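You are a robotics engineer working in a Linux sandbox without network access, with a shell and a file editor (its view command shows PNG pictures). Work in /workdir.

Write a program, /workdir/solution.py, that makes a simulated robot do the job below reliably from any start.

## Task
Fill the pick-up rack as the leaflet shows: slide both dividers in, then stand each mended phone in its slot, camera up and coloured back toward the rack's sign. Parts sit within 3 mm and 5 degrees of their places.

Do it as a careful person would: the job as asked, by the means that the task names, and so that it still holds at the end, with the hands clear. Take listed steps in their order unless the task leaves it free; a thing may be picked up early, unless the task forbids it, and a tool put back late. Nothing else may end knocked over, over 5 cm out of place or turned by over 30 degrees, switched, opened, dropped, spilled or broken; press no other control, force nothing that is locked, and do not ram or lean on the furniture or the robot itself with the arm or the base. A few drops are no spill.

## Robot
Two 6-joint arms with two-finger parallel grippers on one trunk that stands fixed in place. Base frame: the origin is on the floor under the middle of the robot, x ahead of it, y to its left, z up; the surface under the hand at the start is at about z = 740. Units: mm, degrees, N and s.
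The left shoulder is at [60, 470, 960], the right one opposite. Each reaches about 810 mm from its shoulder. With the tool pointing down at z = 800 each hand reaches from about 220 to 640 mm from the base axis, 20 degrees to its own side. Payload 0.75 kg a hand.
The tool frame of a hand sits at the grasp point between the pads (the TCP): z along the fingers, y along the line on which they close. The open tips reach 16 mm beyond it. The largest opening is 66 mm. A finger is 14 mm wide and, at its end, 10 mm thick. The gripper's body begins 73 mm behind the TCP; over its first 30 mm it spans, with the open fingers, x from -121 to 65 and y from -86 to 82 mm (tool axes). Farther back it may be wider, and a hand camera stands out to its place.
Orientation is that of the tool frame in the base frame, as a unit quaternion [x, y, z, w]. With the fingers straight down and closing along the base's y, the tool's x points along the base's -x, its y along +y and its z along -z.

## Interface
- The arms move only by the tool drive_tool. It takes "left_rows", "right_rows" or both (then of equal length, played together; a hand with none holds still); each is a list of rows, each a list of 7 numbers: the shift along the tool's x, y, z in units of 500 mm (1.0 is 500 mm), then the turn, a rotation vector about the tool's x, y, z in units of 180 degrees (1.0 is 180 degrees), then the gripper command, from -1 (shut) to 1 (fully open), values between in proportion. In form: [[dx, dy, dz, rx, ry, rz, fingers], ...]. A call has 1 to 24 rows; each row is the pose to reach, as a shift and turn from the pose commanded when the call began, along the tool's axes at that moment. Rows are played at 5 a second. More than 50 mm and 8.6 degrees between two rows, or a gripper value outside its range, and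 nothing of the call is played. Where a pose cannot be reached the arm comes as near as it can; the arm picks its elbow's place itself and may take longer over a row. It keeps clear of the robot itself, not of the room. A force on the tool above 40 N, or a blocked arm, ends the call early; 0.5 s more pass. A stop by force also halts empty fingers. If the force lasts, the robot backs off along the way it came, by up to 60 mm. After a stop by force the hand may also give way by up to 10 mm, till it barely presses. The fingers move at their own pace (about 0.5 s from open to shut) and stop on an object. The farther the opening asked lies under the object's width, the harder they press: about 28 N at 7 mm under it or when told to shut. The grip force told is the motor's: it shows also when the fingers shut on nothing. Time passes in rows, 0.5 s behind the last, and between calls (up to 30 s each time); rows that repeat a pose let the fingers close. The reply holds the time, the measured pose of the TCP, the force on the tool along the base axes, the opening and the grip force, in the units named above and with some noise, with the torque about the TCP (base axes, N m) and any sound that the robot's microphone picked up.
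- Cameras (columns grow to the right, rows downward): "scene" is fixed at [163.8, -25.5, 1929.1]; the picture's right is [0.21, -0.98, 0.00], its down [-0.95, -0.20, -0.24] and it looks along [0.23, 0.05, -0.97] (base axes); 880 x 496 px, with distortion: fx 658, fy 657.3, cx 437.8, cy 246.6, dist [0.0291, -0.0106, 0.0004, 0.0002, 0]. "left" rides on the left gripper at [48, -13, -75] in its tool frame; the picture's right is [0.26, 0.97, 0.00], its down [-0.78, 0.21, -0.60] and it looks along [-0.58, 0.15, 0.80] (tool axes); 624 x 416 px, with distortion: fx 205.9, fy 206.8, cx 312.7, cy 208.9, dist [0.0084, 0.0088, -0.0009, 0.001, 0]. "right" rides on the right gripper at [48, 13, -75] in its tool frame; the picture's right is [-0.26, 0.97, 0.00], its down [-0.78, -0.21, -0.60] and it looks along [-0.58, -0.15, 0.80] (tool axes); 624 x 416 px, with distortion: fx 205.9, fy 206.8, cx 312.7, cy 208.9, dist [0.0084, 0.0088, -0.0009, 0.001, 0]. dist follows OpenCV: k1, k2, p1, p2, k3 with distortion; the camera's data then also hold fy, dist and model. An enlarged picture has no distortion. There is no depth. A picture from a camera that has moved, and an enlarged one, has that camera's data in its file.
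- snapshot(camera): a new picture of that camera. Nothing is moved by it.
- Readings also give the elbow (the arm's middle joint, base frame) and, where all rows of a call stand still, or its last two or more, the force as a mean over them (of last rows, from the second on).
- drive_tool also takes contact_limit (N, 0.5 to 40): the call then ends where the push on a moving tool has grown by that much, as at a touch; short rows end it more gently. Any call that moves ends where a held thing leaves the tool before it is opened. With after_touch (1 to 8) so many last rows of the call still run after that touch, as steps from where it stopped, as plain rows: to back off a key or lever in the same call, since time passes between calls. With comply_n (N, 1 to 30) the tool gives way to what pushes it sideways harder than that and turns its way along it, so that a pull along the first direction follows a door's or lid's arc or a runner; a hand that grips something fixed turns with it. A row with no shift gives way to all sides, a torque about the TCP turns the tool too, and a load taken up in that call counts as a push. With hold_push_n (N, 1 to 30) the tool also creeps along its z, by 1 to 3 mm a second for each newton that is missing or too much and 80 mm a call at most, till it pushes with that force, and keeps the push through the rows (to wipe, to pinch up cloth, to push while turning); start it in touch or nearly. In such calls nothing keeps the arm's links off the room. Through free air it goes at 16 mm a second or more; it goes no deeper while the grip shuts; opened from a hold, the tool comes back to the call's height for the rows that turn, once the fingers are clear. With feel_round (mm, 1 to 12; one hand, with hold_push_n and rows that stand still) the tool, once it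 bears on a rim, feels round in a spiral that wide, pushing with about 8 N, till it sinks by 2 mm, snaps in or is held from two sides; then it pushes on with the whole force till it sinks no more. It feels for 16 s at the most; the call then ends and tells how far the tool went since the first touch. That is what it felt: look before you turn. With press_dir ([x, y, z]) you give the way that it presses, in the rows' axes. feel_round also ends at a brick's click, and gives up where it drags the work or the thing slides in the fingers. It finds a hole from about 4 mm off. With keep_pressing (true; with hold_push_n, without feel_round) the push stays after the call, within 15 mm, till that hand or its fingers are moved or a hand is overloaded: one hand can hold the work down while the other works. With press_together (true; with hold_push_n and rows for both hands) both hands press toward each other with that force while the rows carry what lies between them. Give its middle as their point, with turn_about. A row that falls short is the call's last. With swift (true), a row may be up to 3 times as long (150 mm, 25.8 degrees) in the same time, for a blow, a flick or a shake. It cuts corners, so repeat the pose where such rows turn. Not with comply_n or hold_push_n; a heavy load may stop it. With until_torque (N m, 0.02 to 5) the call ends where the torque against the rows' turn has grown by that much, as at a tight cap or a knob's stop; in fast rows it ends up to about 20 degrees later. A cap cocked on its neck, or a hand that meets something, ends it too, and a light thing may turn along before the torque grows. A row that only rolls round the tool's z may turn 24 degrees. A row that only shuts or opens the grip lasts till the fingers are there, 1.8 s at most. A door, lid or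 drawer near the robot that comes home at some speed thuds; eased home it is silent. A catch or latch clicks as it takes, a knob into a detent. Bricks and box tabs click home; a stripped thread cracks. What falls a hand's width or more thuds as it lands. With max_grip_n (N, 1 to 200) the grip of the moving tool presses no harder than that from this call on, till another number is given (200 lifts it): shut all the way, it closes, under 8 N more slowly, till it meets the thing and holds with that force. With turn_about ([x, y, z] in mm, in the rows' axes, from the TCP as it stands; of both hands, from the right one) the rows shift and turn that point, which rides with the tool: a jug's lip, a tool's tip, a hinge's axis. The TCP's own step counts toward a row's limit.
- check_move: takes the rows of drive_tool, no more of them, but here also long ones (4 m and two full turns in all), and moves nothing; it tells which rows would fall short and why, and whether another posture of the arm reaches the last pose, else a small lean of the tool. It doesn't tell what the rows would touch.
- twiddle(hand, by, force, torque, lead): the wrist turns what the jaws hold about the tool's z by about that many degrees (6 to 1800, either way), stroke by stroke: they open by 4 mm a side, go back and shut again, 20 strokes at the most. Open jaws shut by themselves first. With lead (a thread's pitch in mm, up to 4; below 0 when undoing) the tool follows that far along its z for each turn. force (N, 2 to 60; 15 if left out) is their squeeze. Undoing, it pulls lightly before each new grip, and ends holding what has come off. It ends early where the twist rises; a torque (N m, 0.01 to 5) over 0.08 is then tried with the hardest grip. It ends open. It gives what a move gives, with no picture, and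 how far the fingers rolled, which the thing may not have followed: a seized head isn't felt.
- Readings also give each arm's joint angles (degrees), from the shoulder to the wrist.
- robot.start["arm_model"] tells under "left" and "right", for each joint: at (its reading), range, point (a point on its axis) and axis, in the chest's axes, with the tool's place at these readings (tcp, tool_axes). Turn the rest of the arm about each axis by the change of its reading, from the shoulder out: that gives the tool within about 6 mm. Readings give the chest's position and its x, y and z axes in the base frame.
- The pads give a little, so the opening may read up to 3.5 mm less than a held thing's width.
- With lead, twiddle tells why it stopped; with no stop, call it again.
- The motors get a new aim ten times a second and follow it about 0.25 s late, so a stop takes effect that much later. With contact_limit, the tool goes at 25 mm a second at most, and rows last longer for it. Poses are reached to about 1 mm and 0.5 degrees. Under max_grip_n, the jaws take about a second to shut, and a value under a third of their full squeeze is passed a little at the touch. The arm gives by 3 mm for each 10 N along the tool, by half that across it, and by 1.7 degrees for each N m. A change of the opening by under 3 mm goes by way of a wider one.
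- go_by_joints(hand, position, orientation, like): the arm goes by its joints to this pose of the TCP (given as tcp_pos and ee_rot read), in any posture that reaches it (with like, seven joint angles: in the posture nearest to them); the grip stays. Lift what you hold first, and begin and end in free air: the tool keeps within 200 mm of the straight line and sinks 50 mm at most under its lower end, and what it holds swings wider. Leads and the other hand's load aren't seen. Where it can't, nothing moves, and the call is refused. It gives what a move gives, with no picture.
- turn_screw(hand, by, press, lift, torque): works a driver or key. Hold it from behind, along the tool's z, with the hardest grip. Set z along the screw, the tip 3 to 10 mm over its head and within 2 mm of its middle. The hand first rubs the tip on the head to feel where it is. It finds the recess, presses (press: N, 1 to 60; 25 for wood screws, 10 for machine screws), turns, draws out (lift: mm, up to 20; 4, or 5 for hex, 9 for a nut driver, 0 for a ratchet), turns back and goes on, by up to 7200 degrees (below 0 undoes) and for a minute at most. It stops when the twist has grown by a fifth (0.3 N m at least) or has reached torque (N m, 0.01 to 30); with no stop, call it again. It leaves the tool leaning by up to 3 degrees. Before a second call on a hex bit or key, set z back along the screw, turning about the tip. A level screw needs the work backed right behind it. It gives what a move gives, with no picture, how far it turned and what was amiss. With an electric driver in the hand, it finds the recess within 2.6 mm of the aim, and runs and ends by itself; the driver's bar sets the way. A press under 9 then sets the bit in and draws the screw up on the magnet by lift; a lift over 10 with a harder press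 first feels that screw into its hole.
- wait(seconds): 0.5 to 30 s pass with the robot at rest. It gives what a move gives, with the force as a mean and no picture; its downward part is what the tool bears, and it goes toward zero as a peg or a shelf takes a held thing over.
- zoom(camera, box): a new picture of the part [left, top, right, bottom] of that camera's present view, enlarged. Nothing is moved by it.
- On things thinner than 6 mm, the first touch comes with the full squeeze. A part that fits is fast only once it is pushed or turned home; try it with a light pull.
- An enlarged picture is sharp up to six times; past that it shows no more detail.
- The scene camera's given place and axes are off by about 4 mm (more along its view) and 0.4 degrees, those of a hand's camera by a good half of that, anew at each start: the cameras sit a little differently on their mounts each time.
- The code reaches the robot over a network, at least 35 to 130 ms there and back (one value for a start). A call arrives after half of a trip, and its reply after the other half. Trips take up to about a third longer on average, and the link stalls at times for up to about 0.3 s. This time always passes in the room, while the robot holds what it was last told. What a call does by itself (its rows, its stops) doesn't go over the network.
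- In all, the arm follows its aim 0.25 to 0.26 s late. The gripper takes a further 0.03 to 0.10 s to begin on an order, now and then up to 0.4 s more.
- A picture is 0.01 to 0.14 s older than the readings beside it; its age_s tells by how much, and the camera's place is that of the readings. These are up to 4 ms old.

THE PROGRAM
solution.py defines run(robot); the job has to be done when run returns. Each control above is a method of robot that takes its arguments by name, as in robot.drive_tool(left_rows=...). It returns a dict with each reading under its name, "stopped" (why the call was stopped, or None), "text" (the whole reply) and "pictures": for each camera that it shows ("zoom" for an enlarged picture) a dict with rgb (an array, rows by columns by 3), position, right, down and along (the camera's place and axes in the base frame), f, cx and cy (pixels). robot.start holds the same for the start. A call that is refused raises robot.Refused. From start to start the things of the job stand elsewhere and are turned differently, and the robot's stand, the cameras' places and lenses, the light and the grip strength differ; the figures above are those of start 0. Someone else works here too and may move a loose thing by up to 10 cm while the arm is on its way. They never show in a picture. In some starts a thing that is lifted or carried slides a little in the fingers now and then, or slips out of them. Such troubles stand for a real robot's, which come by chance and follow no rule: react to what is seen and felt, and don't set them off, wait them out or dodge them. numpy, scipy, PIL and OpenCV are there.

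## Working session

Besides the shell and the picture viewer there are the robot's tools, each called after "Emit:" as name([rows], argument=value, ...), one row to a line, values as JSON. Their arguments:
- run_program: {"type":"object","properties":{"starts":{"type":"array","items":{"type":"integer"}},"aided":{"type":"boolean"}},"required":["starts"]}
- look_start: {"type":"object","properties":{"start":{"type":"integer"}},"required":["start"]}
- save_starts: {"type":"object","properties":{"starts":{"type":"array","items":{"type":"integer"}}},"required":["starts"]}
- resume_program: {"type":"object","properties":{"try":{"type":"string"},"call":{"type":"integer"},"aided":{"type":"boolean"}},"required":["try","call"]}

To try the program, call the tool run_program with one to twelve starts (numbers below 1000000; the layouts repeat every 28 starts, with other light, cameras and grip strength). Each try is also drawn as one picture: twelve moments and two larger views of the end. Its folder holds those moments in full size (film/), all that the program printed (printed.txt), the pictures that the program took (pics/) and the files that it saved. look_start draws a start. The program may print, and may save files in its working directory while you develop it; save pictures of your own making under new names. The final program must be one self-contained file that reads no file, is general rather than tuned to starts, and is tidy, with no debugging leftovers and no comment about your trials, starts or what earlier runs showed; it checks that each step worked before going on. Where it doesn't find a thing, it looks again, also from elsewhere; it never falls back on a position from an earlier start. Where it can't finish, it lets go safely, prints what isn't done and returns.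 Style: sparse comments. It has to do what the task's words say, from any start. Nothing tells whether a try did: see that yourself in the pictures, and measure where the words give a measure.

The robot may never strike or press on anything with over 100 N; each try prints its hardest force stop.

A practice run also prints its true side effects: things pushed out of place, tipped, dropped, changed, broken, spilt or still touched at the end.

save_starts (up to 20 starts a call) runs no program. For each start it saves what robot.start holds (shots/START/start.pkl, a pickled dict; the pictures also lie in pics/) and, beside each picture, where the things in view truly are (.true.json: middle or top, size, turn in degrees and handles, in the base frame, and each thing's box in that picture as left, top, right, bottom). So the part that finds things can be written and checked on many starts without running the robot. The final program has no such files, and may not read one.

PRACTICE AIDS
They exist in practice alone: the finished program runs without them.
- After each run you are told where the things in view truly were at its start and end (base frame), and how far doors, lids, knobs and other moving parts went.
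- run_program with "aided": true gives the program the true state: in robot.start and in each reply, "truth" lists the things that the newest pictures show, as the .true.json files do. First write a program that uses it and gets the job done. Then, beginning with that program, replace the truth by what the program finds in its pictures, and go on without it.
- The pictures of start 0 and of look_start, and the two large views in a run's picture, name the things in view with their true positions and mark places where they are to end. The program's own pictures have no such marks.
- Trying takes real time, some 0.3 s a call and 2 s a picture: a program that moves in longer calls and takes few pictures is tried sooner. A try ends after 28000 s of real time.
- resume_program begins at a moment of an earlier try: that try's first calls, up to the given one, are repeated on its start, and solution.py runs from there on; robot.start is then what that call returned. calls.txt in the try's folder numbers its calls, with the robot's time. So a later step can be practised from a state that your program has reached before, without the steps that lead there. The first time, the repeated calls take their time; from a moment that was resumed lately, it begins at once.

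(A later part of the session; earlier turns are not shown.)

```bash
cd /workdir/dev; cat p9_job.py
```

```text
# ---------------------------------------------------------------- the hands' skills

PARK = {"left": pose(rz(45) @ ry(180), (290, 700, 1030)), "right": pose(rz(-45) @ ry(180), (290, -700, 1030))}


class Hands:
    def __init__(self, robot):
        self.rig = Rig(robot)
        self.bench = Bench(self.rig)
        self.left, self.right = self.arms = self.rig.left, self.rig.right
        self.rack, self.rng = self.bench.rack, np.random.default_rng(0)

    def other(self, arm):
        return self.left if arm is self.right else self.right

    def go(self, arm, T, floor=TABLE + 40):
        world = self.bench.world([self.other(arm)], floor=floor)
        x, y = self.bench.edge
        over_table = Solid([box(x + 90, 640, y + 120, 480, 0, 1000)])
        for speed in 0.8 if arm.load else 1, 0.4, 0.3:
            if not self.rig.drive(arm, find_path(world, arm, arm.joints(T), over_table, self.rng), speed):
                if arm.adrift and arm_gap(world, arm, arm.q, arm.width, arm.grasp, arm.load) > 10:
                    self.rig.anchor(arm)
                return
            if arm.q[2] > 65:
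                break
        raise Trouble(f"the {arm.side} arm was stopped on its way")

    def park(self, arm, floor=TABLE + 40):
        """Out of the way; a load stays over the table."""
        T = arm.tool(np.array([48 if arm is self.right else -48, 18, 78, 0, 84, arm.q[5]])) if arm.load else PARK[arm.side]
        if apart(arm.tool(), T)[0] > 50:
            self.go(arm, T, floor)

    def viewpoint(self, arm, target, distance, wanted):
        """A roomy place to look at a point from; wanted gives a cost for the joint angles and the camera's place."""
        turn = Rotation.from_euler("ZYZ", self.rng.uniform([-180, 125, -180], [180, 180, 180], (800, 3)), True)
        C = np.array([pose(R) for R in turn.as_matrix()]) @ arm.lens
        C[:, :3, 3] = target - C[:, :3, :3] @ unit(np.array([0, -0.46, 1])) * distance
        q = arm.joints(C @ inv(arm.lens))
        cost = strain(q) + duration(q, arm.q) / 30 + wanted(q, C[:, :3, 3])
        world = self.bench.world([self.other(arm)])
        for k in np.argsort(cost)[:np.isfinite(cost).sum()]:
            if arm_gap(world, arm, q[k], OPEN) > 45:
                return arm.tool(q[k])
        raise Trouble(f"no place for the {arm.side} camera to look from")

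    def look(self, arm, thing, least=0.55):
        """Measures a thing at rest with a hand's camera."""
        here = SimpleNamespace(camera=arm.side, q=arm.q, T=arm.tool() @ arm.lens)
        slack = np.linalg.norm(self.rig.calibration.doubt(here)[3:])
        view = self.bench.zoom(arm.side, apply(thing.pose, thing.hull_points), 18 + 9 * slack)
        fit = self.bench.measure(thing, view)
        if fit.quality < least:
            raise Trouble(f"the {thing.name} is not where it was")
        self.bench.note(thing, view, fit)
        return view, fit

    def fit_lens(self, arm):
        """The camera's true place on the hand, from how it sees the fingers."""
        fingers = np.vstack([TIPS * [1, 0, 9], TIPS * [1, 1.6, -1]])
        view = self.rig.zoom(arm.side, apply(arm.tool(), fingers))
        view.blockers = []
        return fit_outline(view, fingers_solid(arm.width), inv(arm.mount), np.diag([2] * 3 + [0.05] * 3),
                           COLOURS["finger"])

    def calibrate(self, arm, thing, distance):
        """Looks at one thing from five different postures; the scene camera shows that it stayed put."""
        lenses, visited, failures, calibration = [], [], 0, self.rig.calibration

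        def novelty(q, eye):
            if not visited:
                return abs(q[:, 3:] - [0, 80, 0]).sum(1) / 50
            return -np.linalg.norm((q[:, None] - visited) / [20, 20, 30, 30, 15, 80], axis=2).min(1).clip(0, 4)

        above, before = self.bench.from_above(thing)
        calibration.begin(arm, thing, above, before)
        self.bench.note(thing, above, before)
        self.rig.grip(arm, OPEN)
        while len(visited) - failures < 5:
            self.go(arm, self.viewpoint(arm, thing.points().mean(0), distance, novelty))
            visited.append(arm.q)
            if len(lenses) < 3:
                lenses.append(self.fit_lens(arm))
                best = max(lenses, key=lambda fit: fit.quality)
                arm.lens = inv(best.M) if best.quality > 0.5 else arm.mount
            try:
                view, fit = self.look(arm, thing, 0.66 - 0.03 * failures)
                calibration.add(arm, view, fit)
                self.bench.note(thing, view, fit)
            except Trouble:
                failures += 1
                if failures > 3:
                    raise
        self.park(arm)
        after = self.bench.from_above(thing)[1]
        bearings = [unit(apply(fit.M, thing.block).mean(0)) for fit in (before, after)]
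        if np.linalg.norm(bearings[0] - bearings[1]) * after.M[2, 3] > 3:
            raise Trouble(f"the {thing.name} has moved")

    def inspect_load(self, arm):
        """Measures how the load lies in the fingers: as it was seized, slid a little, or turned a long way."""
        thing, grasp = arm.load, arm.grasp
        view = self.bench.zoom(arm.side, apply(arm.load_pose(), thing.hull_points), 30)

        def attempt(slide, turn=0):
            G = arm.seized @ PADS @ pose(ry(turn)) @ inv(PADS)
            root = spread((G @ PADS, [1.2 * slide, 0.8, slide, 3.5 if grasp.width > 20 else 0.6, 1.3 * slide, 0.6]))
            return self.bench.fit(thing, view, view.T @ inv(arm.lens) @ inv(G), root)

        still, fit = attempt(1), attempt(6)
        if max(still.quality, fit.quality) < 0.55:
            view = self.bench.zoom(arm.side, apply(arm.tool(), box(-90, 90, -50, 50, -20, 120)))
            fit = max((attempt(7, turn) for turn in range(-80, 81, 20)), key=lambda fit: fit.quality)
        slid = fit.quality > still.quality + 0.04
        fit = fit if slid else still
        if fit.quality < 0.4:
            arm.seized = None
            raise Trouble(f"the {thing.name} lies askew in the {arm.side} hand")
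        arm.grasp = grasp._replace(G=inv(arm.lens @ fit.M))
        if slid:
            arm.seized = arm.grasp.G
        thing.pose = arm.load_pose()

    def close_on(self, arm, thing, grasp, look):
        """From the standoff: looks again, moves in and shuts the fingers."""
        clear, wide = overlap(thing.solid, grasp), grasp.width > 20
        tips = TIPS * [1, grasp.opening / OPEN, 1]
        self.rig.line(arm, thing.pose @ grasp.G @ shift(z=-clear - 10))
        look()
        T = thing.pose @ grasp.G

        def miss(back, tolerance):
            return abs((apply(shift(z=back) @ inv(T) @ arm.tool(), tips) - tips) / tolerance).max()

        self.rig.settle(arm, T @ shift(z=-clear), lambda: miss(clear, [4, 1.3 if wide else 2.5, 4]),
                        T @ shift(z=-clear - 12))
        try:
            spare = np.clip(bite(grasp.G) - 6, 1.2, 4) if wide else 3
            if not self.rig.settle(arm, T, lambda: miss(0, [6, 2.5, spare]), speed=0.25, free=False, tries=3):
                raise Trouble(f"the fingers do not get round the {thing.name}")
            G = inv(thing.pose) @ arm.tool()
            self.rig.grip(arm, 0)
            if not arm.holds(grasp):
                raise Trouble(f"the fingers did not get the {thing.name}")
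        except Trouble:
            thing.misses.append(T)
            self.let_go(arm, grasp.opening, clear + 25)
            raise
        arm.load, arm.seized = thing, squared(G)
        arm.grasp = grasp._replace(G=arm.seized)
        thing.seat = None
        thing.expect(arm.load_pose())

    def let_go(self, arm, opening, distance):
        arm.load = None
        self.rig.grip(arm, opening)
        self.rig.line(arm, arm.tool() @ shift(z=-distance), 0.4, free=False)

    def put_back(self, arm):
        """Sets the load down where it was found, as low and as level as the grip allows."""
        thing, G = arm.load, arm.grasp.G
        if thing.solid is DIVIDER:
            P = thing.home @ np.array([pose(rx(lean)) for lean in range(-40, 41, 4)])
        else:
            tilts = self.rng.normal(size=(1500, 3)) * [1, 1, 0.2] * self.rng.choice([1, 12, 35], (1500, 1))
            P = np.array([pose(rz(heading(thing.home) + a) @ rot(tilt) @ ry(b), thing.home[:3, 3])
                          for tilt, (a, b) in zip(tilts, self.rng.choice([0, 180], (1500, 2)))])
        level, hand = apply(thing.home, thing.block)[:, 2].min(), hand_model(round(arm.grasp.opening))
        P[:, 2, 3] += level + 2 - apply(P, np.vstack([thing.block, apply(G, hand.solid.points)]))[..., 2].min(1)
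        q = arm.joints(np.array([P @ G, shift(z=50) @ P @ G, P @ G @ shift(z=-40)]))
        cost = strain(q).max(0) + (P[:, 2, 3] - level) / 2 + 9 * (P[:, 2, 2] < 0)
        world = self.bench.world([self.other(arm)], floor=TABLE - 30)
        for k in np.argsort(cost)[:np.isfinite(cost).sum()]:
            if arm_gap(world, arm, q[:, k], arm.grasp.opening).min() > 0:
                self.go(arm, shift(z=50) @ P[k] @ G)
                self.rig.line(arm, P[k] @ G, 0.2, free=False)
                self.let_go(arm, arm.grasp.opening, 40)
                return thing.expect(thing.home, ROUGH)
        raise Trouble(f"no way to lay the {thing.name} down")

    def meeting(self, giver, taker, grasp):
        """A pose of the load over the table that both hands reach with ease, or None."""
        middle = np.array([self.bench.edge[0] + 200, 0, 880])
        P = np.array([pose(R) for R in Rotation.random(3000, self.rng).as_matrix()])
        P[:, :3, 3] = middle + self.rng.uniform([-70, -120, 0], [90, 160, 170], (3000, 3))
        world = self.bench.world()
        for scale in 1, 0.5, 0:
            q = [arm.joints(np.array([P @ G, P @ G @ shift(z=-STANDOFF)]))
                 for arm, G in ((giver, giver.grasp.G), (taker, grasp.G))]
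            cost = strain(q[0]).max(0) + strain(q[1]).max(0) + duration(q[0][0], giver.q) / 12
            cost += np.linalg.norm((P[:, :3, 3] - middle) / [70, 150, 50], axis=1)
            best = np.argsort(cost)[:80]
            gap = np.minimum(arm_gap(world, giver, q[0][:, best], OPEN, giver.grasp, giver.load),
                             arm_gap(world, taker, q[1][:, best], OPEN)).min(0)
            a, b = (bone_points(arm.bones(angles[0, best])) for arm, angles in zip((giver, taker), q))
            gap = np.minimum(gap, np.linalg.norm(a[:, :, None] - b[:, None], axis=3).min((1, 2)) - 2 * BONE)
            cost = cost[best] + np.where(gap > 20, np.clip(50 - gap, 0, 50) / 8, np.inf)
            P = P[best[np.argsort(cost)[:min(10, np.isfinite(cost).sum())]]]
            if not len(P) or not scale:
                return P[0] if len(P) else None
            steps = self.rng.normal(size=(60, 6)) * scale * [25, 25, 25, 10, 10, 10]
            P = np.concatenate([P] + [P @ twist(step) for step in steps])


# ---------------------------------------------------------------- the job


def entry(thing):
    """How far over its seat a thing is just clear of the rack."""
    if thing.solid is DIVIDER:
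        return STEPS[0] - GROOVE_FLOOR
    row = SLOT_Y.index(thing.place[1, 3])
    return STEPS[row] - SLOT_FLOORS[row]


class Job(Hands):
    def final_costs(self, thing, grasps, least=-1.5):
        """What it costs the right hand to seat a thing with each of these grasps."""
        world = self.bench.world(but=[thing], floor=TABLE)
        seated = self.rack.pose @ thing.place @ np.array([grasp.G for grasp in grasps])
        T = np.array([seated, shift(z=entry(thing) + 6) @ seated, seated @ shift(z=-35)])
        cost = strain(self.right.joints(T)).max(0)
        for k in np.flatnonzero(np.isfinite(cost)):
            gap = hand_gap(world, T[:, k], grasps[k].width + 8, 4).min()
            cost[k] += max(7 - gap, 0) + 5 * max(2 - gap, 0) if gap > least else np.inf
        return cost

    def choose_grasp(self, thing, keep=None):
        """The arm and grasp that make for the easiest way from where a thing lies to its place."""
        divider = thing.solid is DIVIDER
        grasps = DIVIDER_GRASPS if divider else top_grasps(thing.pose)
        to_go = None if divider else costs_to_go(self.final_costs(thing, FINALS))
        T = thing.pose @ np.array([grasp.G for grasp in grasps]).reshape(-1, 4, 4)
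        options = []
        for arm in [self.right] if divider else self.arms:
            q = arm.joints(np.array([T, T @ shift(z=-STANDOFF)]))
            cost = strain(q).max(0) + [grasp.cost for grasp in grasps]
            cost += self.final_costs(thing, grasps) if divider else (to_go[arm.side] + TAKE_COSTS).min()
            for miss in thing.misses:
                cost += 6 * np.exp(-np.linalg.norm((T - miss)[:, :3, 2:] * [60, 1], axis=(1, 2)) / 15)
            if keep:
                cost += np.minimum(abs(q[0] - keep[1]).max(1) / 6, 6) if arm is keep[0] else 6
            options += [(cost[k], arm, grasps[k], q[:, k]) for k in np.flatnonzero(np.isfinite(cost))]
        world, best = self.bench.world(but=[thing], floor=TABLE - 30), (np.inf, None, None)
        for cost, arm, grasp, q in sorted(options, key=lambda option: option[0]):
            if cost >= best[0]:
                break
            gap = arm_gap(world, arm, q, grasp.opening).min()
            if gap < 0.5 and arm_gap(world, arm, q, grasp.opening, spare=-5).min() < 0.5:
                continue
            cost += max(8 - gap, 0) / 1.5 + 3 * max(2 - gap, 0)
            if not divider and cost < best[0]:
                rest = to_go[arm.side] - (to_go[arm.side] + TAKE_COSTS).min()
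                cost += (meeting_costs(grasp, cost + rest + TAKE_COSTS < best[0]) + rest).min()
            if cost < best[0]:
                best = cost, arm, grasp
        if best[0] == np.inf:
            raise Trouble(f"no way to take the {thing.name} to its place")
        return best[1:]

    def go_beside(self, thing):
        """Takes the right hand's camera to where it sees the side of a divider."""
        others = [apply(inv(thing.pose), t.pose[:3, 3]) for t in self.bench.resting(thing) if t.solid is DIVIDER]
        sides = [-np.sign(p[0]) for p in others if np.linalg.norm(p) < 70] or [1, -1]

        def wanted(q, eye):
            return 20 * np.clip(0.6 - np.max([s * unit(apply(inv(thing.pose), eye))[:, 0] for s in sides], 0), 0, 1)

        self.park(self.left)
        self.go(self.right, self.viewpoint(self.right, thing.points().mean(0), 240, wanted))

    def view_divider(self, thing):
        """Tells its high end from its low end."""
        self.go_beside(thing)
        view = self.bench.zoom("right", thing.points(), 30)
        fit = max((self.bench.fit(thing, view, thing.pose @ pose(rz(flip)), np.diag(STANDING)) for flip in (0, 180)),
                  key=lambda fit: fit.quality)
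        if fit.quality < 0.45:
            raise Trouble(f"the {thing.name} is not where it was")
        self.bench.note(thing, view, fit)

    def pick(self, thing):
        if thing.solid is DIVIDER:
            self.view_divider(thing)
        keep = None
        for _ in range(4):
            arm, grasp = self.choose_grasp(thing, keep)
            T = thing.pose @ grasp.G @ shift(z=-STANDOFF)
            distance, angle = apart(arm.tool(), T)
            if keep and distance < 25 and angle < 15:
                break
            self.park(self.other(arm))
            self.rig.grip(arm, grasp.opening)
            self.go(arm, T)
            self.look(arm, thing)
            keep = arm, arm.joints(thing.pose @ grasp.G)
        else:
            raise Trouble(f"no steady view of the {thing.name}")
        thing.home = thing.pose if thing.home is None else thing.home
        self.close_on(arm, thing, grasp, lambda: self.look(arm, thing, 0.5))
        self.rig.line(arm, shift(z=45) @ arm.tool(), 0.4, free=False)
        self.inspect_load(arm)

    def hand_over(self, giver):
        taker, thing = self.other(giver), giver.load
        self.park(taker)
        for _ in range(3):
            to_go = costs_to_go(self.final_costs(thing, FINALS))[giver.side]
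            cost = meeting_costs(giver.grasp, np.isfinite(to_go)) + to_go
            plans = ((TAKES[k], self.meeting(giver, taker, TAKES[k])) for k in np.argsort(cost)[:8] if cost[k] < np.inf)
            grasp, P = next((plan for plan in plans if plan[1] is not None), (None, None))
            if grasp is None:
                raise Trouble(f"no way to pass the {thing.name} on")
            planned = giver.grasp.G
            self.go(giver, P @ planned)
            self.inspect_load(giver)
            if apart(planned, giver.grasp.G)[0] < 8:
                break
        thing.expect(giver.load_pose(), np.array([4, 4, 4, 2, 2, 2.0]))
        self.rig.grip(taker, grasp.opening)
        self.go(taker, thing.pose @ grasp.G @ shift(z=-STANDOFF))
        self.look(taker, thing, 0.45)
        self.close_on(taker, thing, grasp, lambda: self.look(taker, thing, 0.45))
        self.let_go(giver, giver.grasp.opening, STANDOFF)
        self.inspect_load(taker)

    def over(self, thing, offset, lean=0.0):
        """The tool's pose that holds the load so far off its seat, in the rack's axes, leaning toward the sign."""
        return self.rack.pose @ shift(*offset) @ thing.place @ pose(rx(lean)) @ self.right.grasp.G

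    def foot_error(self, thing, T):
        """How far the ends of the load's foot are from where this pose of the tool would have them."""
        foot = np.array([[0, -52, 0], [0, 52, 0]] if thing.solid is DIVIDER else [[-22, -62.5, 0], [22, -62.5, 0]])
        foot = apply(inv(self.right.grasp.G), foot)
        return (apply(self.right.tool(), foot) - apply(T, foot)) @ self.rack.pose[:3, :3]

    def hover(self, thing, T, tolerance, free):
        self.rig.settle(self.right, T, lambda: abs(self.foot_error(thing, T) / tolerance).max(), shift(z=11) @ T,
                        0.3, free)

    def lower(self, thing, T, patience):
        """One step down; False if the load bears on something. Long steps against a rim would tip the rack."""
        self.rig.line(self.right, T, 0.25, free=False)
        short = self.foot_error(thing, T)[:, 2].mean() - patience
        return short < (2.5 if self.right.upward_force > max(self.right.drags) + 3 else 7.5)

    def sight(self):
        self.inspect_load(self.right)
        self.look(self.right, self.rack, 0.45)

    def insert(self, thing):
        arm, rim, divider = self.right, entry(thing), thing.solid is DIVIDER
        self.park(self.left)
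        self.go(arm, self.over(thing, (0, 0, rim + 25)))
        for attempt, (across, along) in enumerate(((0, 0), (0, 1.5), (1.5, 1), (-1.5, 2), (0, 3))):
            self.sight()
            if self.final_costs(thing, [arm.grasp], -4)[0] == np.inf:
                arm.grasp = arm.grasp._replace(final=False)
                return
            if divider:
                # It clears the back wall, then rides down it, leaning so that its toe clears the front wall.
                lean = 2.5 + along
                steps = [self.over(thing, (across, -3 - along, rim + z), lean) for z in (6, -10, -18)]
                steps += [self.over(thing, (0, 2 + along, z), lean) for z in (52, 33, 26, 18)]
                steps.append(self.over(thing, (0, 0, 6), 1))
            else:
                steps = [self.over(thing, (0, across, z)) for z in (rim + 8, rim - 8, rim - 16)]
                steps.append(self.over(thing, (0, 0, 6)))
            self.hover(thing, steps[0], [0.9, 2.2, 3.5] if divider else [3, 1.2, 3.5], True)
            if all(self.lower(thing, step, attempt / 2) for step in steps[1:]):
                return self.seat(thing)
            self.rig.line(arm, shift(z=17) @ steps[0], 0.3, free=False)
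        arm.grasp = arm.grasp._replace(final=not divider)
        raise Trouble(f"the {thing.name} does not go in")

    def seat(self, thing):
        """Sets the load down in the middle of its slot, lets go and measures how it stands."""
        arm, phone = self.right, thing.solid is PHONE

        def error():
            return self.foot_error(thing, self.over(thing, (0, 0, 0))).mean(0)

        for attempt in range(4 if phone else 1):
            if phone:
                self.sight()
                if attempt and abs(error() / [0.9, 1.3, 4]).max() < 1 + 0.3 * attempt:
                    break
                self.hover(thing, self.over(thing, (0, 0, 5)), [0.9, 1.5, 4], False)
            self.rig.line(arm, self.over(thing, (0, 0, -2.5)), 0.2, free=False)
        if error()[2] > 8:
            self.rig.line(arm, self.over(thing, (0, 0, entry(thing) + 25)), 0.3, free=False)
            raise Trouble(f"the {thing.name} does not go home")
        thing.seat = inv(self.rack.pose) @ arm.load_pose()
        thing.expect(arm.load_pose())
        self.let_go(arm, self.release_opening(thing, arm.grasp), 45)
        if not phone:
            self.go_beside(thing)
        self.look(arm, self.rack, 0.45)
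        self.check(thing)

    def release_opening(self, thing, grasp):
        world, T = self.bench.world(but=[thing], floor=TABLE), thing.pose @ grasp.G
        openings = np.minimum(grasp.width + np.array([10, 14, 18]), OPEN)
        return max(o for o in openings if o == openings[0] or hand_gap(world, T, o, 0) > 4)

    def check(self, thing):
        """Measures how a thing stands in the rack, which the right hand's camera has just measured."""
        phone = thing.solid is PHONE
        standing = shift(*(thing.seat - thing.place)[:2, 3] * phone) @ thing.place
        view = self.bench.zoom("right", apply(self.rack.pose @ standing, thing.hull_points), 18)
        foot, play = (shift(y=-62.5), [3, 0.4, 1, 1.5, 1.2, 0.25]) if phone else (np.eye(4), [0.6, 1.2, 2, 0.6, 0.8, 0.4])
        fit = self.bench.fit(thing, view, self.rack.pose @ standing, spread((foot, play)))
        if fit.quality < 0.42:
            thing.seat = None
            raise Trouble(f"the {thing.name} does not stand in its slot")
        thing.expect(view.T @ fit.M)
        thing.seat = inv(self.rack.pose) @ thing.pose

    def straighten(self, thing):
        """Takes hold of a thing in its slot and sets it down again."""
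        arm, grasps = self.right, DIVIDER_GRASPS if thing.solid is DIVIDER else TAKES[len(RELAYS):]
        cost = self.final_costs(thing, grasps) + [grasp.cost for grasp in grasps]
        if cost.min() == np.inf:
            raise Trouble(f"no room to take the {thing.name} again")
        grasp = grasps[np.argmin(cost + duration(arm.joints(thing.pose @ np.array([g.G for g in grasps])), arm.q) / 4)]
        grasp = grasp._replace(opening=self.release_opening(thing, grasp))
        self.park(self.left)
        self.rig.grip(arm, grasp.opening)
        self.go(arm, thing.pose @ grasp.G @ shift(z=-50))
        self.close_on(arm, thing, grasp, lambda: self.look(arm, self.rack, 0.45))
        self.rig.line(arm, shift(z=5) @ arm.tool(), 0.25, free=False)
        self.seat(thing)

    def place(self, thing):
        """Does whatever is left to do, from wherever the thing is."""
        again = 0
        for _ in range(12):
            holder = self.bench.holder(thing)
            if holder and (holder.seized is None or thing.solid is DIVIDER and not holder.grasp.final):
                self.put_back(holder)
                self.recover()
            elif holder is self.right and holder.grasp.final:
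                self.insert(thing)
            elif holder:
                self.hand_over(holder)
            elif thing.pose is None:
                self.search(thing)
            elif thing.seat is None:
                self.pick(thing)
            elif thing.in_place(2.2 + 0.2 * again if thing.solid is PHONE else 3, 3.5):
                return
            else:
                again += 1
                self.straighten(thing)
        raise Trouble(f"the {thing.name} does not come to its place")

    def search(self, thing):
        raise Trouble(f"the {thing.name} is not to be seen")

    def recover(self):
        """Gets the hands clear and looks at everything anew."""
        for arm in sorted(self.arms, key=lambda arm: arm.load is not None):
            if not arm.load and arm_gap(self.bench.world([self.other(arm)]), arm, arm.q, arm.width) < 15:
                self.let_go(arm, min(max(arm.opening, arm.width + 10, 18), OPEN), 50)
            self.park(arm)
        self.bench.survey()
        if self.rack.pose is None:
            self.search(self.rack)

    def persist(self, step, *things):
        for attempt in range(6):
            try:
                if attempt:
                    self.recover()
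                return step(*things)
            except Trouble as trouble:
                if attempt == 5:
                    raise
                print(f"Trying again: {trouble}.")

    def calibrate_right(self):
        if self.rack.pose is None:
            self.search(self.rack)
        self.calibrate(self.right, self.rack, 300)

    def calibrate_left(self):
        bright = [t for t in self.bench.resting() if t.solid is PHONE and t.colour != "black"]
        if not bright:
            raise Trouble("no phone is to be seen")
        self.calibrate(self.left, min(bright, key=lambda t: np.linalg.norm(t.pose[:2, 3] - [400, 250])), 210)

    def prepare(self):
        for arm in self.right, self.left:
            self.park(arm, TABLE + 120)
        self.bench.survey()

    def final_check(self):
        def overhead(q, eye):
            return np.linalg.norm(eye[:, :2] - self.rack.pose[:2, 3], axis=1) / 40

        self.go(self.right, self.viewpoint(self.right, self.rack.pose[:3, 3] + [0, 0, 90], 290, overhead))
        self.look(self.right, self.rack, 0.45)
        for thing in self.bench.phones:
            if thing.seat is not None:
                self.check(thing)

    def work(self):
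        for step in self.prepare, self.calibrate_right, self.calibrate_left, self.bench.survey:
            self.persist(step)
        for _ in range(2):
            for group in [self.bench.dividers] + self.bench.rows:
                for thing in sorted(group, key=self.reach, reverse=True):
                    try:
                        if not thing.in_place(2.7, 4.5):
                            self.persist(self.place, thing)
                    except Trouble as trouble:
                        if thing.solid is DIVIDER:
                            raise
                        print(f"Leaving it for later: {trouble}.")
                        self.leave()
            self.persist(self.final_check)
            if all(thing.in_place(2.7, 4.5) for thing in self.bench.dividers + self.bench.phones):
                break

    def reach(self, thing):
        return np.linalg.norm((self.rack.pose @ thing.place)[:2, 3] - SHOULDER["right"][:2])

    def leave(self):
        for arm in self.arms:
            try:
                if arm.load:
                    self.put_back(arm)
                self.park(arm)
            except Trouble as trouble:
                print(f"Not parked: {trouble}.")


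def run(robot):
    job = Job(robot)
    try:
        job.work()
    except Trouble as trouble:
        print(f"Giving up: {trouble}.")
    job.leave()
    undone = [thing.name for thing in job.bench.dividers + job.bench.phones if not thing.in_place()]
    print("Not in place: " + ", ".join(undone) + "." if undone else "The rack is filled.")
```

```bash
cd /workdir/dev; cat p8_bench.py
```

```text
# ---------------------------------------------------------------- what stands where

PRINTER = Solid([box(-53, 53, -58, 58, 0, 74)])
STAND = Solid([box(-7, 7, -37, 37, -4, 16)])
PLATFORM = box(-300, 215, -750, 750, 0, 850)
ROUGH, FAIR, FINE = np.array([[4, 4, 5, 7, 7, 4], [2, 2, 5, 6, 6, 1.5], [1, 1, 1, 1.5, 1.5, 0.7]], float)
NUDGED, STANDING = np.array([[8, 8, 1, 1, 1, 4], [4, 5, 3, 0.3, 2.5, 2]], float)


class Thing:
    def __init__(self, name, solid, colour, place=None):
        self.name, self.solid, self.colour, self.place = name, solid, colour, place
        self.pose = self.doubt = self.home = self.seat = None
        self.misses = []
        self.block = box(*np.c_[solid.points.min(0), solid.points.max(0)].ravel())
        self.hull_points = lattice(self.block, 20)
        if solid is not PHONE:
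            self.block = solid.points[ConvexHull(solid.points).vertices]

    def expect(self, T, doubt=FINE):
        self.pose, self.doubt = T, doubt

    def points(self):
        return apply(self.pose, self.block)

    def error(self):
        """How far it stands from its place, in mm and degrees."""
        middle = shift(*self.block.mean(0))
        return apart(self.seat @ middle, self.place @ middle)

    def in_place(self, distance=3.0, angle=5.0):
        return self.seat is not None and self.error()[0] < distance and self.error()[1] < angle


class Bench:
    def __init__(self, rig):
        self.rig, self.calibration = rig, rig.calibration
        self.rack = Thing("rack", RACK, "rack")
        self.dividers = [Thing(f"{which} divider", DIVIDER, "divider", shift(x, 0, GROOVE_FLOOR))
                         for which, x in (("left", -GROOVE_X), ("right", GROOVE_X))]
        self.rows = [[Thing(f"{colour} phone", PHONE, colour, pose(rx(90), (x, y, floor + 62.5)))
                      for colour, x in zip(colours, SLOT_X)]
                     for colours, y, floor in zip(LEAFLET, SLOT_Y, SLOT_FLOORS)]
        self.phones = sum(self.rows, [])
        self.things = [self.rack] + self.phones + self.dividers
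        self.fixtures, self.edge = [], AREA[0, :2]

    def holder(self, thing):
        return next((arm for arm in self.rig.arms.values() if arm.load is thing), None)

    def resting(self, *but):
        return [t for t in self.things if t.pose is not None and t not in but and not self.holder(t)]

    def world(self, arms=(), but=(), floor=TABLE + 40):
        """Everything in the way, these arms included. The floor covers small clutter."""
        pieces = [box(200, 1100, -900, 1200, 0, floor), PLATFORM] + self.fixtures
        for thing in self.resting(*but):
            if thing is self.rack and floor <= TABLE:
                pieces += [apply(thing.pose, piece) for piece in RACK.corners]
            elif thing.points()[:, 2].max() > floor:
                pieces.append(thing.points())
        for arm in arms:
            pieces += arm_pieces(arm)
            if arm.load and arm.load not in but:
                pieces.append(apply(arm.load_pose(), arm.load.block))
        return Solid(pieces)

    def zoom(self, camera, points, margin=12):
        """An enlarged picture in which the arms are known to hide things."""
        view = self.rig.zoom(camera, points, margin)
        for arm in self.rig.arms.values():
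            if arm.side != camera:
                view.blockers.append((Solid(arm_pieces(arm)), inv(view.T)))
        return view

    def fit(self, thing, view, T, root):
        M, own = inv(view.T) @ T, view.blockers
        u = view.project(apply(T, thing.block))
        view.blockers = list(own)
        for other in self.things:
            where = T @ other.seat if thing is self.rack and other.seat is not None else other.pose
            if self.holder(other):
                where = self.holder(other).load_pose()
            if other is not thing and where is not None:
                v = view.project(apply(where, other.block))
                if (v.max(0) > u.min(0)).all() and (v.min(0) < u.max(0)).all():
                    view.blockers.append((other.solid, inv(view.T) @ where))
        if thing.solid is DIVIDER and thing.seat is None and not self.holder(thing):
            view.blockers.append((STAND, M))
        if thing.solid is RACK:
            widest = 2.5 * np.linalg.norm(root[:3]) / np.linalg.norm(M[:3, 3]) * 57
            fit = fit_rack(view, M, root, min(widest, 9) if widest > 2.5 or view.camera == "scene" else 0)
            colour = 1.0
        else:
            fit = fit_outline(view, thing.solid, M, root, COLOURS[thing.colour])
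            colour = unlike(tone(view.colour_of(thing.solid, fit.M)), tone(COLOURS[thing.colour]))
        view.blockers = own
        return fit._replace(quality=fit.quality / max(1, colour / (4 if self.holder(thing) else 2.2)))

    def measure(self, thing, view):
        """Fits a thing at rest near where it is believed to be, and failing that a little way off."""
        camera = inv(thing.pose) @ view.T, self.calibration.doubt(view)
        fit = self.fit(thing, view, thing.pose, spread((np.eye(4), thing.doubt), camera))
        if fit.quality < (0.62 if thing is self.rack else 0.72):
            wider = self.fit(thing, view, thing.pose, spread((np.eye(4), thing.doubt), camera, (np.eye(4), NUDGED)))
            if wider.quality > max(fit.quality + 0.07, 0.6):
                return wider
        return fit

    def note(self, thing, view, fit):
        thing.pose = view.T @ fit.M
        if thing is self.rack:
            thing.doubt = 0.4 * FINE
            for each in self.things:
                if each.seat is not None:
                    each.pose = thing.pose @ each.seat
        elif thing.solid is DIVIDER:
            # In its stand a divider's foot is level.
            level = pose(rx(-np.degrees(np.arcsin(thing.pose[2, 1]))))
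            thing.pose = thing.pose @ shift(z=80) @ level @ shift(z=-80)
            thing.doubt = STANDING * (1 if view.camera == "scene" else 0.5)
        elif view.camera != "scene":
            thing.doubt = FINE
        else:
            ray = thing.pose[:3, 3] - view.T[:3, 3]
            thing.pose[:3, 3] = view.T[:3, 3] + ray * (LEVEL - 2 - view.T[2, 3]) / ray[2]

    def from_above(self, thing):
        view = self.zoom("scene", thing.points(), 10)
        fit = self.measure(thing, view)
        if fit.quality < 0.5:
            raise Trouble(f"the {thing.name} is not where it was")
        return view, fit

    def free(self, top, thing=None):
        """Where on the table no other known thing shows."""
        taken = np.zeros(top.seen.shape, np.float32)
        for points in self.fixtures + [t.points() for t in self.resting(thing)]:
            taken += top.shape(points)
        return (cv2.dilate(taken, np.ones((3, 3))) == 0) & top.seen

    def on_table(self, top, margin=0):
        return (top.points[..., :2] > self.edge - margin).all(2)

    def survey_table(self, top):
        """Finds the table's edges and the leaflets that lean at its back."""
        green = top.likeness("table") > 0.4
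        self.edge = top.points[np.argmax(green.sum(1) > 60), np.argmax(green.sum(0) > 25), :2]
        paper = (top.likeness("white") > 0.3) & self.on_table(top, -10) & self.free(top)
        count, labels = cv2.connectedComponents(paper.astype(np.uint8))
        for P in (top.points[labels == k, :2] for k in range(1, count)):
            if P[:, 0].max() > 760 and np.ptp(P[:, 1]) > 140:
                P = P[P[:, 0] < P[:, 0].min() + 90]
                P = np.c_[P[ConvexHull(P).vertices], np.full(len(ConvexHull(P).vertices), TABLE)]
                self.fixtures.append(np.vstack([P, P + [110, 0, 280], P + [250, 0, 0]]))

    def survey_printer(self, top):
        likeness = np.maximum(top.likeness("printer"), 0.5 * top.likeness("white")) * self.free(top)
        score, T = top.match(likeness * self.on_table(top), PRINTER, [shift(z=TABLE)], 1)[0]
        if score > 0.22:
            fit = fit_outline(top.view, PRINTER, inv(top.view.T) @ T, np.diag([9, 9, 0.1, 0.1, 0.1, 4]),
                              COLOURS["printer"])
            self.fixtures.append(apply(top.view.T @ fit.M, PRINTER.points * 1.04) if fit.quality > 0.5 else
                                 apply(T, PRINTER.points * 1.12))

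    def find(self, thing, top):
        """Searches the table for a thing and checks the likely places in enlarged pictures."""
        height, span = {RACK: (TABLE, 180), PHONE: (LEVEL, 180), DIVIDER: (TABLE + 4, 360)}[thing.solid]
        thing.expect(None)
        likeness = top.likeness(thing.colour) * self.free(top) * self.on_table(top, 60 * (thing.solid is RACK) + 15)
        if thing.solid is DIVIDER:
            likeness = cv2.dilate(likeness, np.ones((3, 3)))
        best = 0.5, None, None
        for score, T in top.match(likeness, thing.solid, stances(height, 8, span), 4):
            if score < 0.05 or best[0] > 0.72:
                break
            view = self.zoom(top.view.camera, apply(T, thing.block), 10)
            close = TopView(view)
            T = close.match(close.likeness(thing.colour) * self.free(close), thing.solid,
                            [pose(rz(a) @ T[:3, :3], (0, 0, height)) for a in range(-12, 13, 3)], 1, T[:2, 3])[0][1]
            doubt = ROUGH * ([1] * 6 if thing.solid is PHONE else [1, 1, 1, 0.1, 0.2, 0.6])
            for flip in (0,) if thing.solid is PHONE else (0, 180):
                fit = self.fit(thing, view, T @ pose(rz(flip)), np.diag(doubt))
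                merit = fit.quality * (plainness(view, fit.M) ** 0.5 if thing.solid is PHONE else 1)
                best = max(best, (merit, view, fit), key=lambda b: b[0])
        _, view, fit = best
        if view is None:
            return False
        if thing.solid is PHONE and camera_end(view, fit.M) < 0:
            fit = self.fit(thing, view, view.T @ fit.M @ pose(rz(180)), np.diag(FINE))
        thing.expect(view.T @ fit.M, FAIR)
        self.note(thing, view, fit)
        return True

    def overview(self):
        return TopView(self.zoom("scene", AREA, 0))

    def survey_rack(self, top):
        rack, seated = self.rack, [t for t in self.things if t.seat is not None]
        if rack.pose is not None:
            view = self.zoom(top.view.camera, rack.points())
            fit = self.measure(rack, view)
            if fit.quality > 0.6:
                return self.note(rack, view, fit)
        for thing in seated:
            thing.pose = None
        if self.find(rack, top):
            for thing in seated:
                thing.pose = rack.pose @ thing.seat

    def survey(self):
        """Finds the rack and all that lies loose, from the scene camera."""
        if self.rack.pose is None:
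            self.rig.gain = self.rig.gain * self.overview().white_balance()
        top = self.overview()
        loose = [t for t in self.phones + self.dividers if t.seat is None and not self.holder(t)]
        for thing in loose:
            thing.expect(None)
        self.fixtures = []
        self.survey_rack(top)
        self.survey_table(top)
        for thing in loose:
            self.find(thing, top)
        self.survey_printer(top)
```

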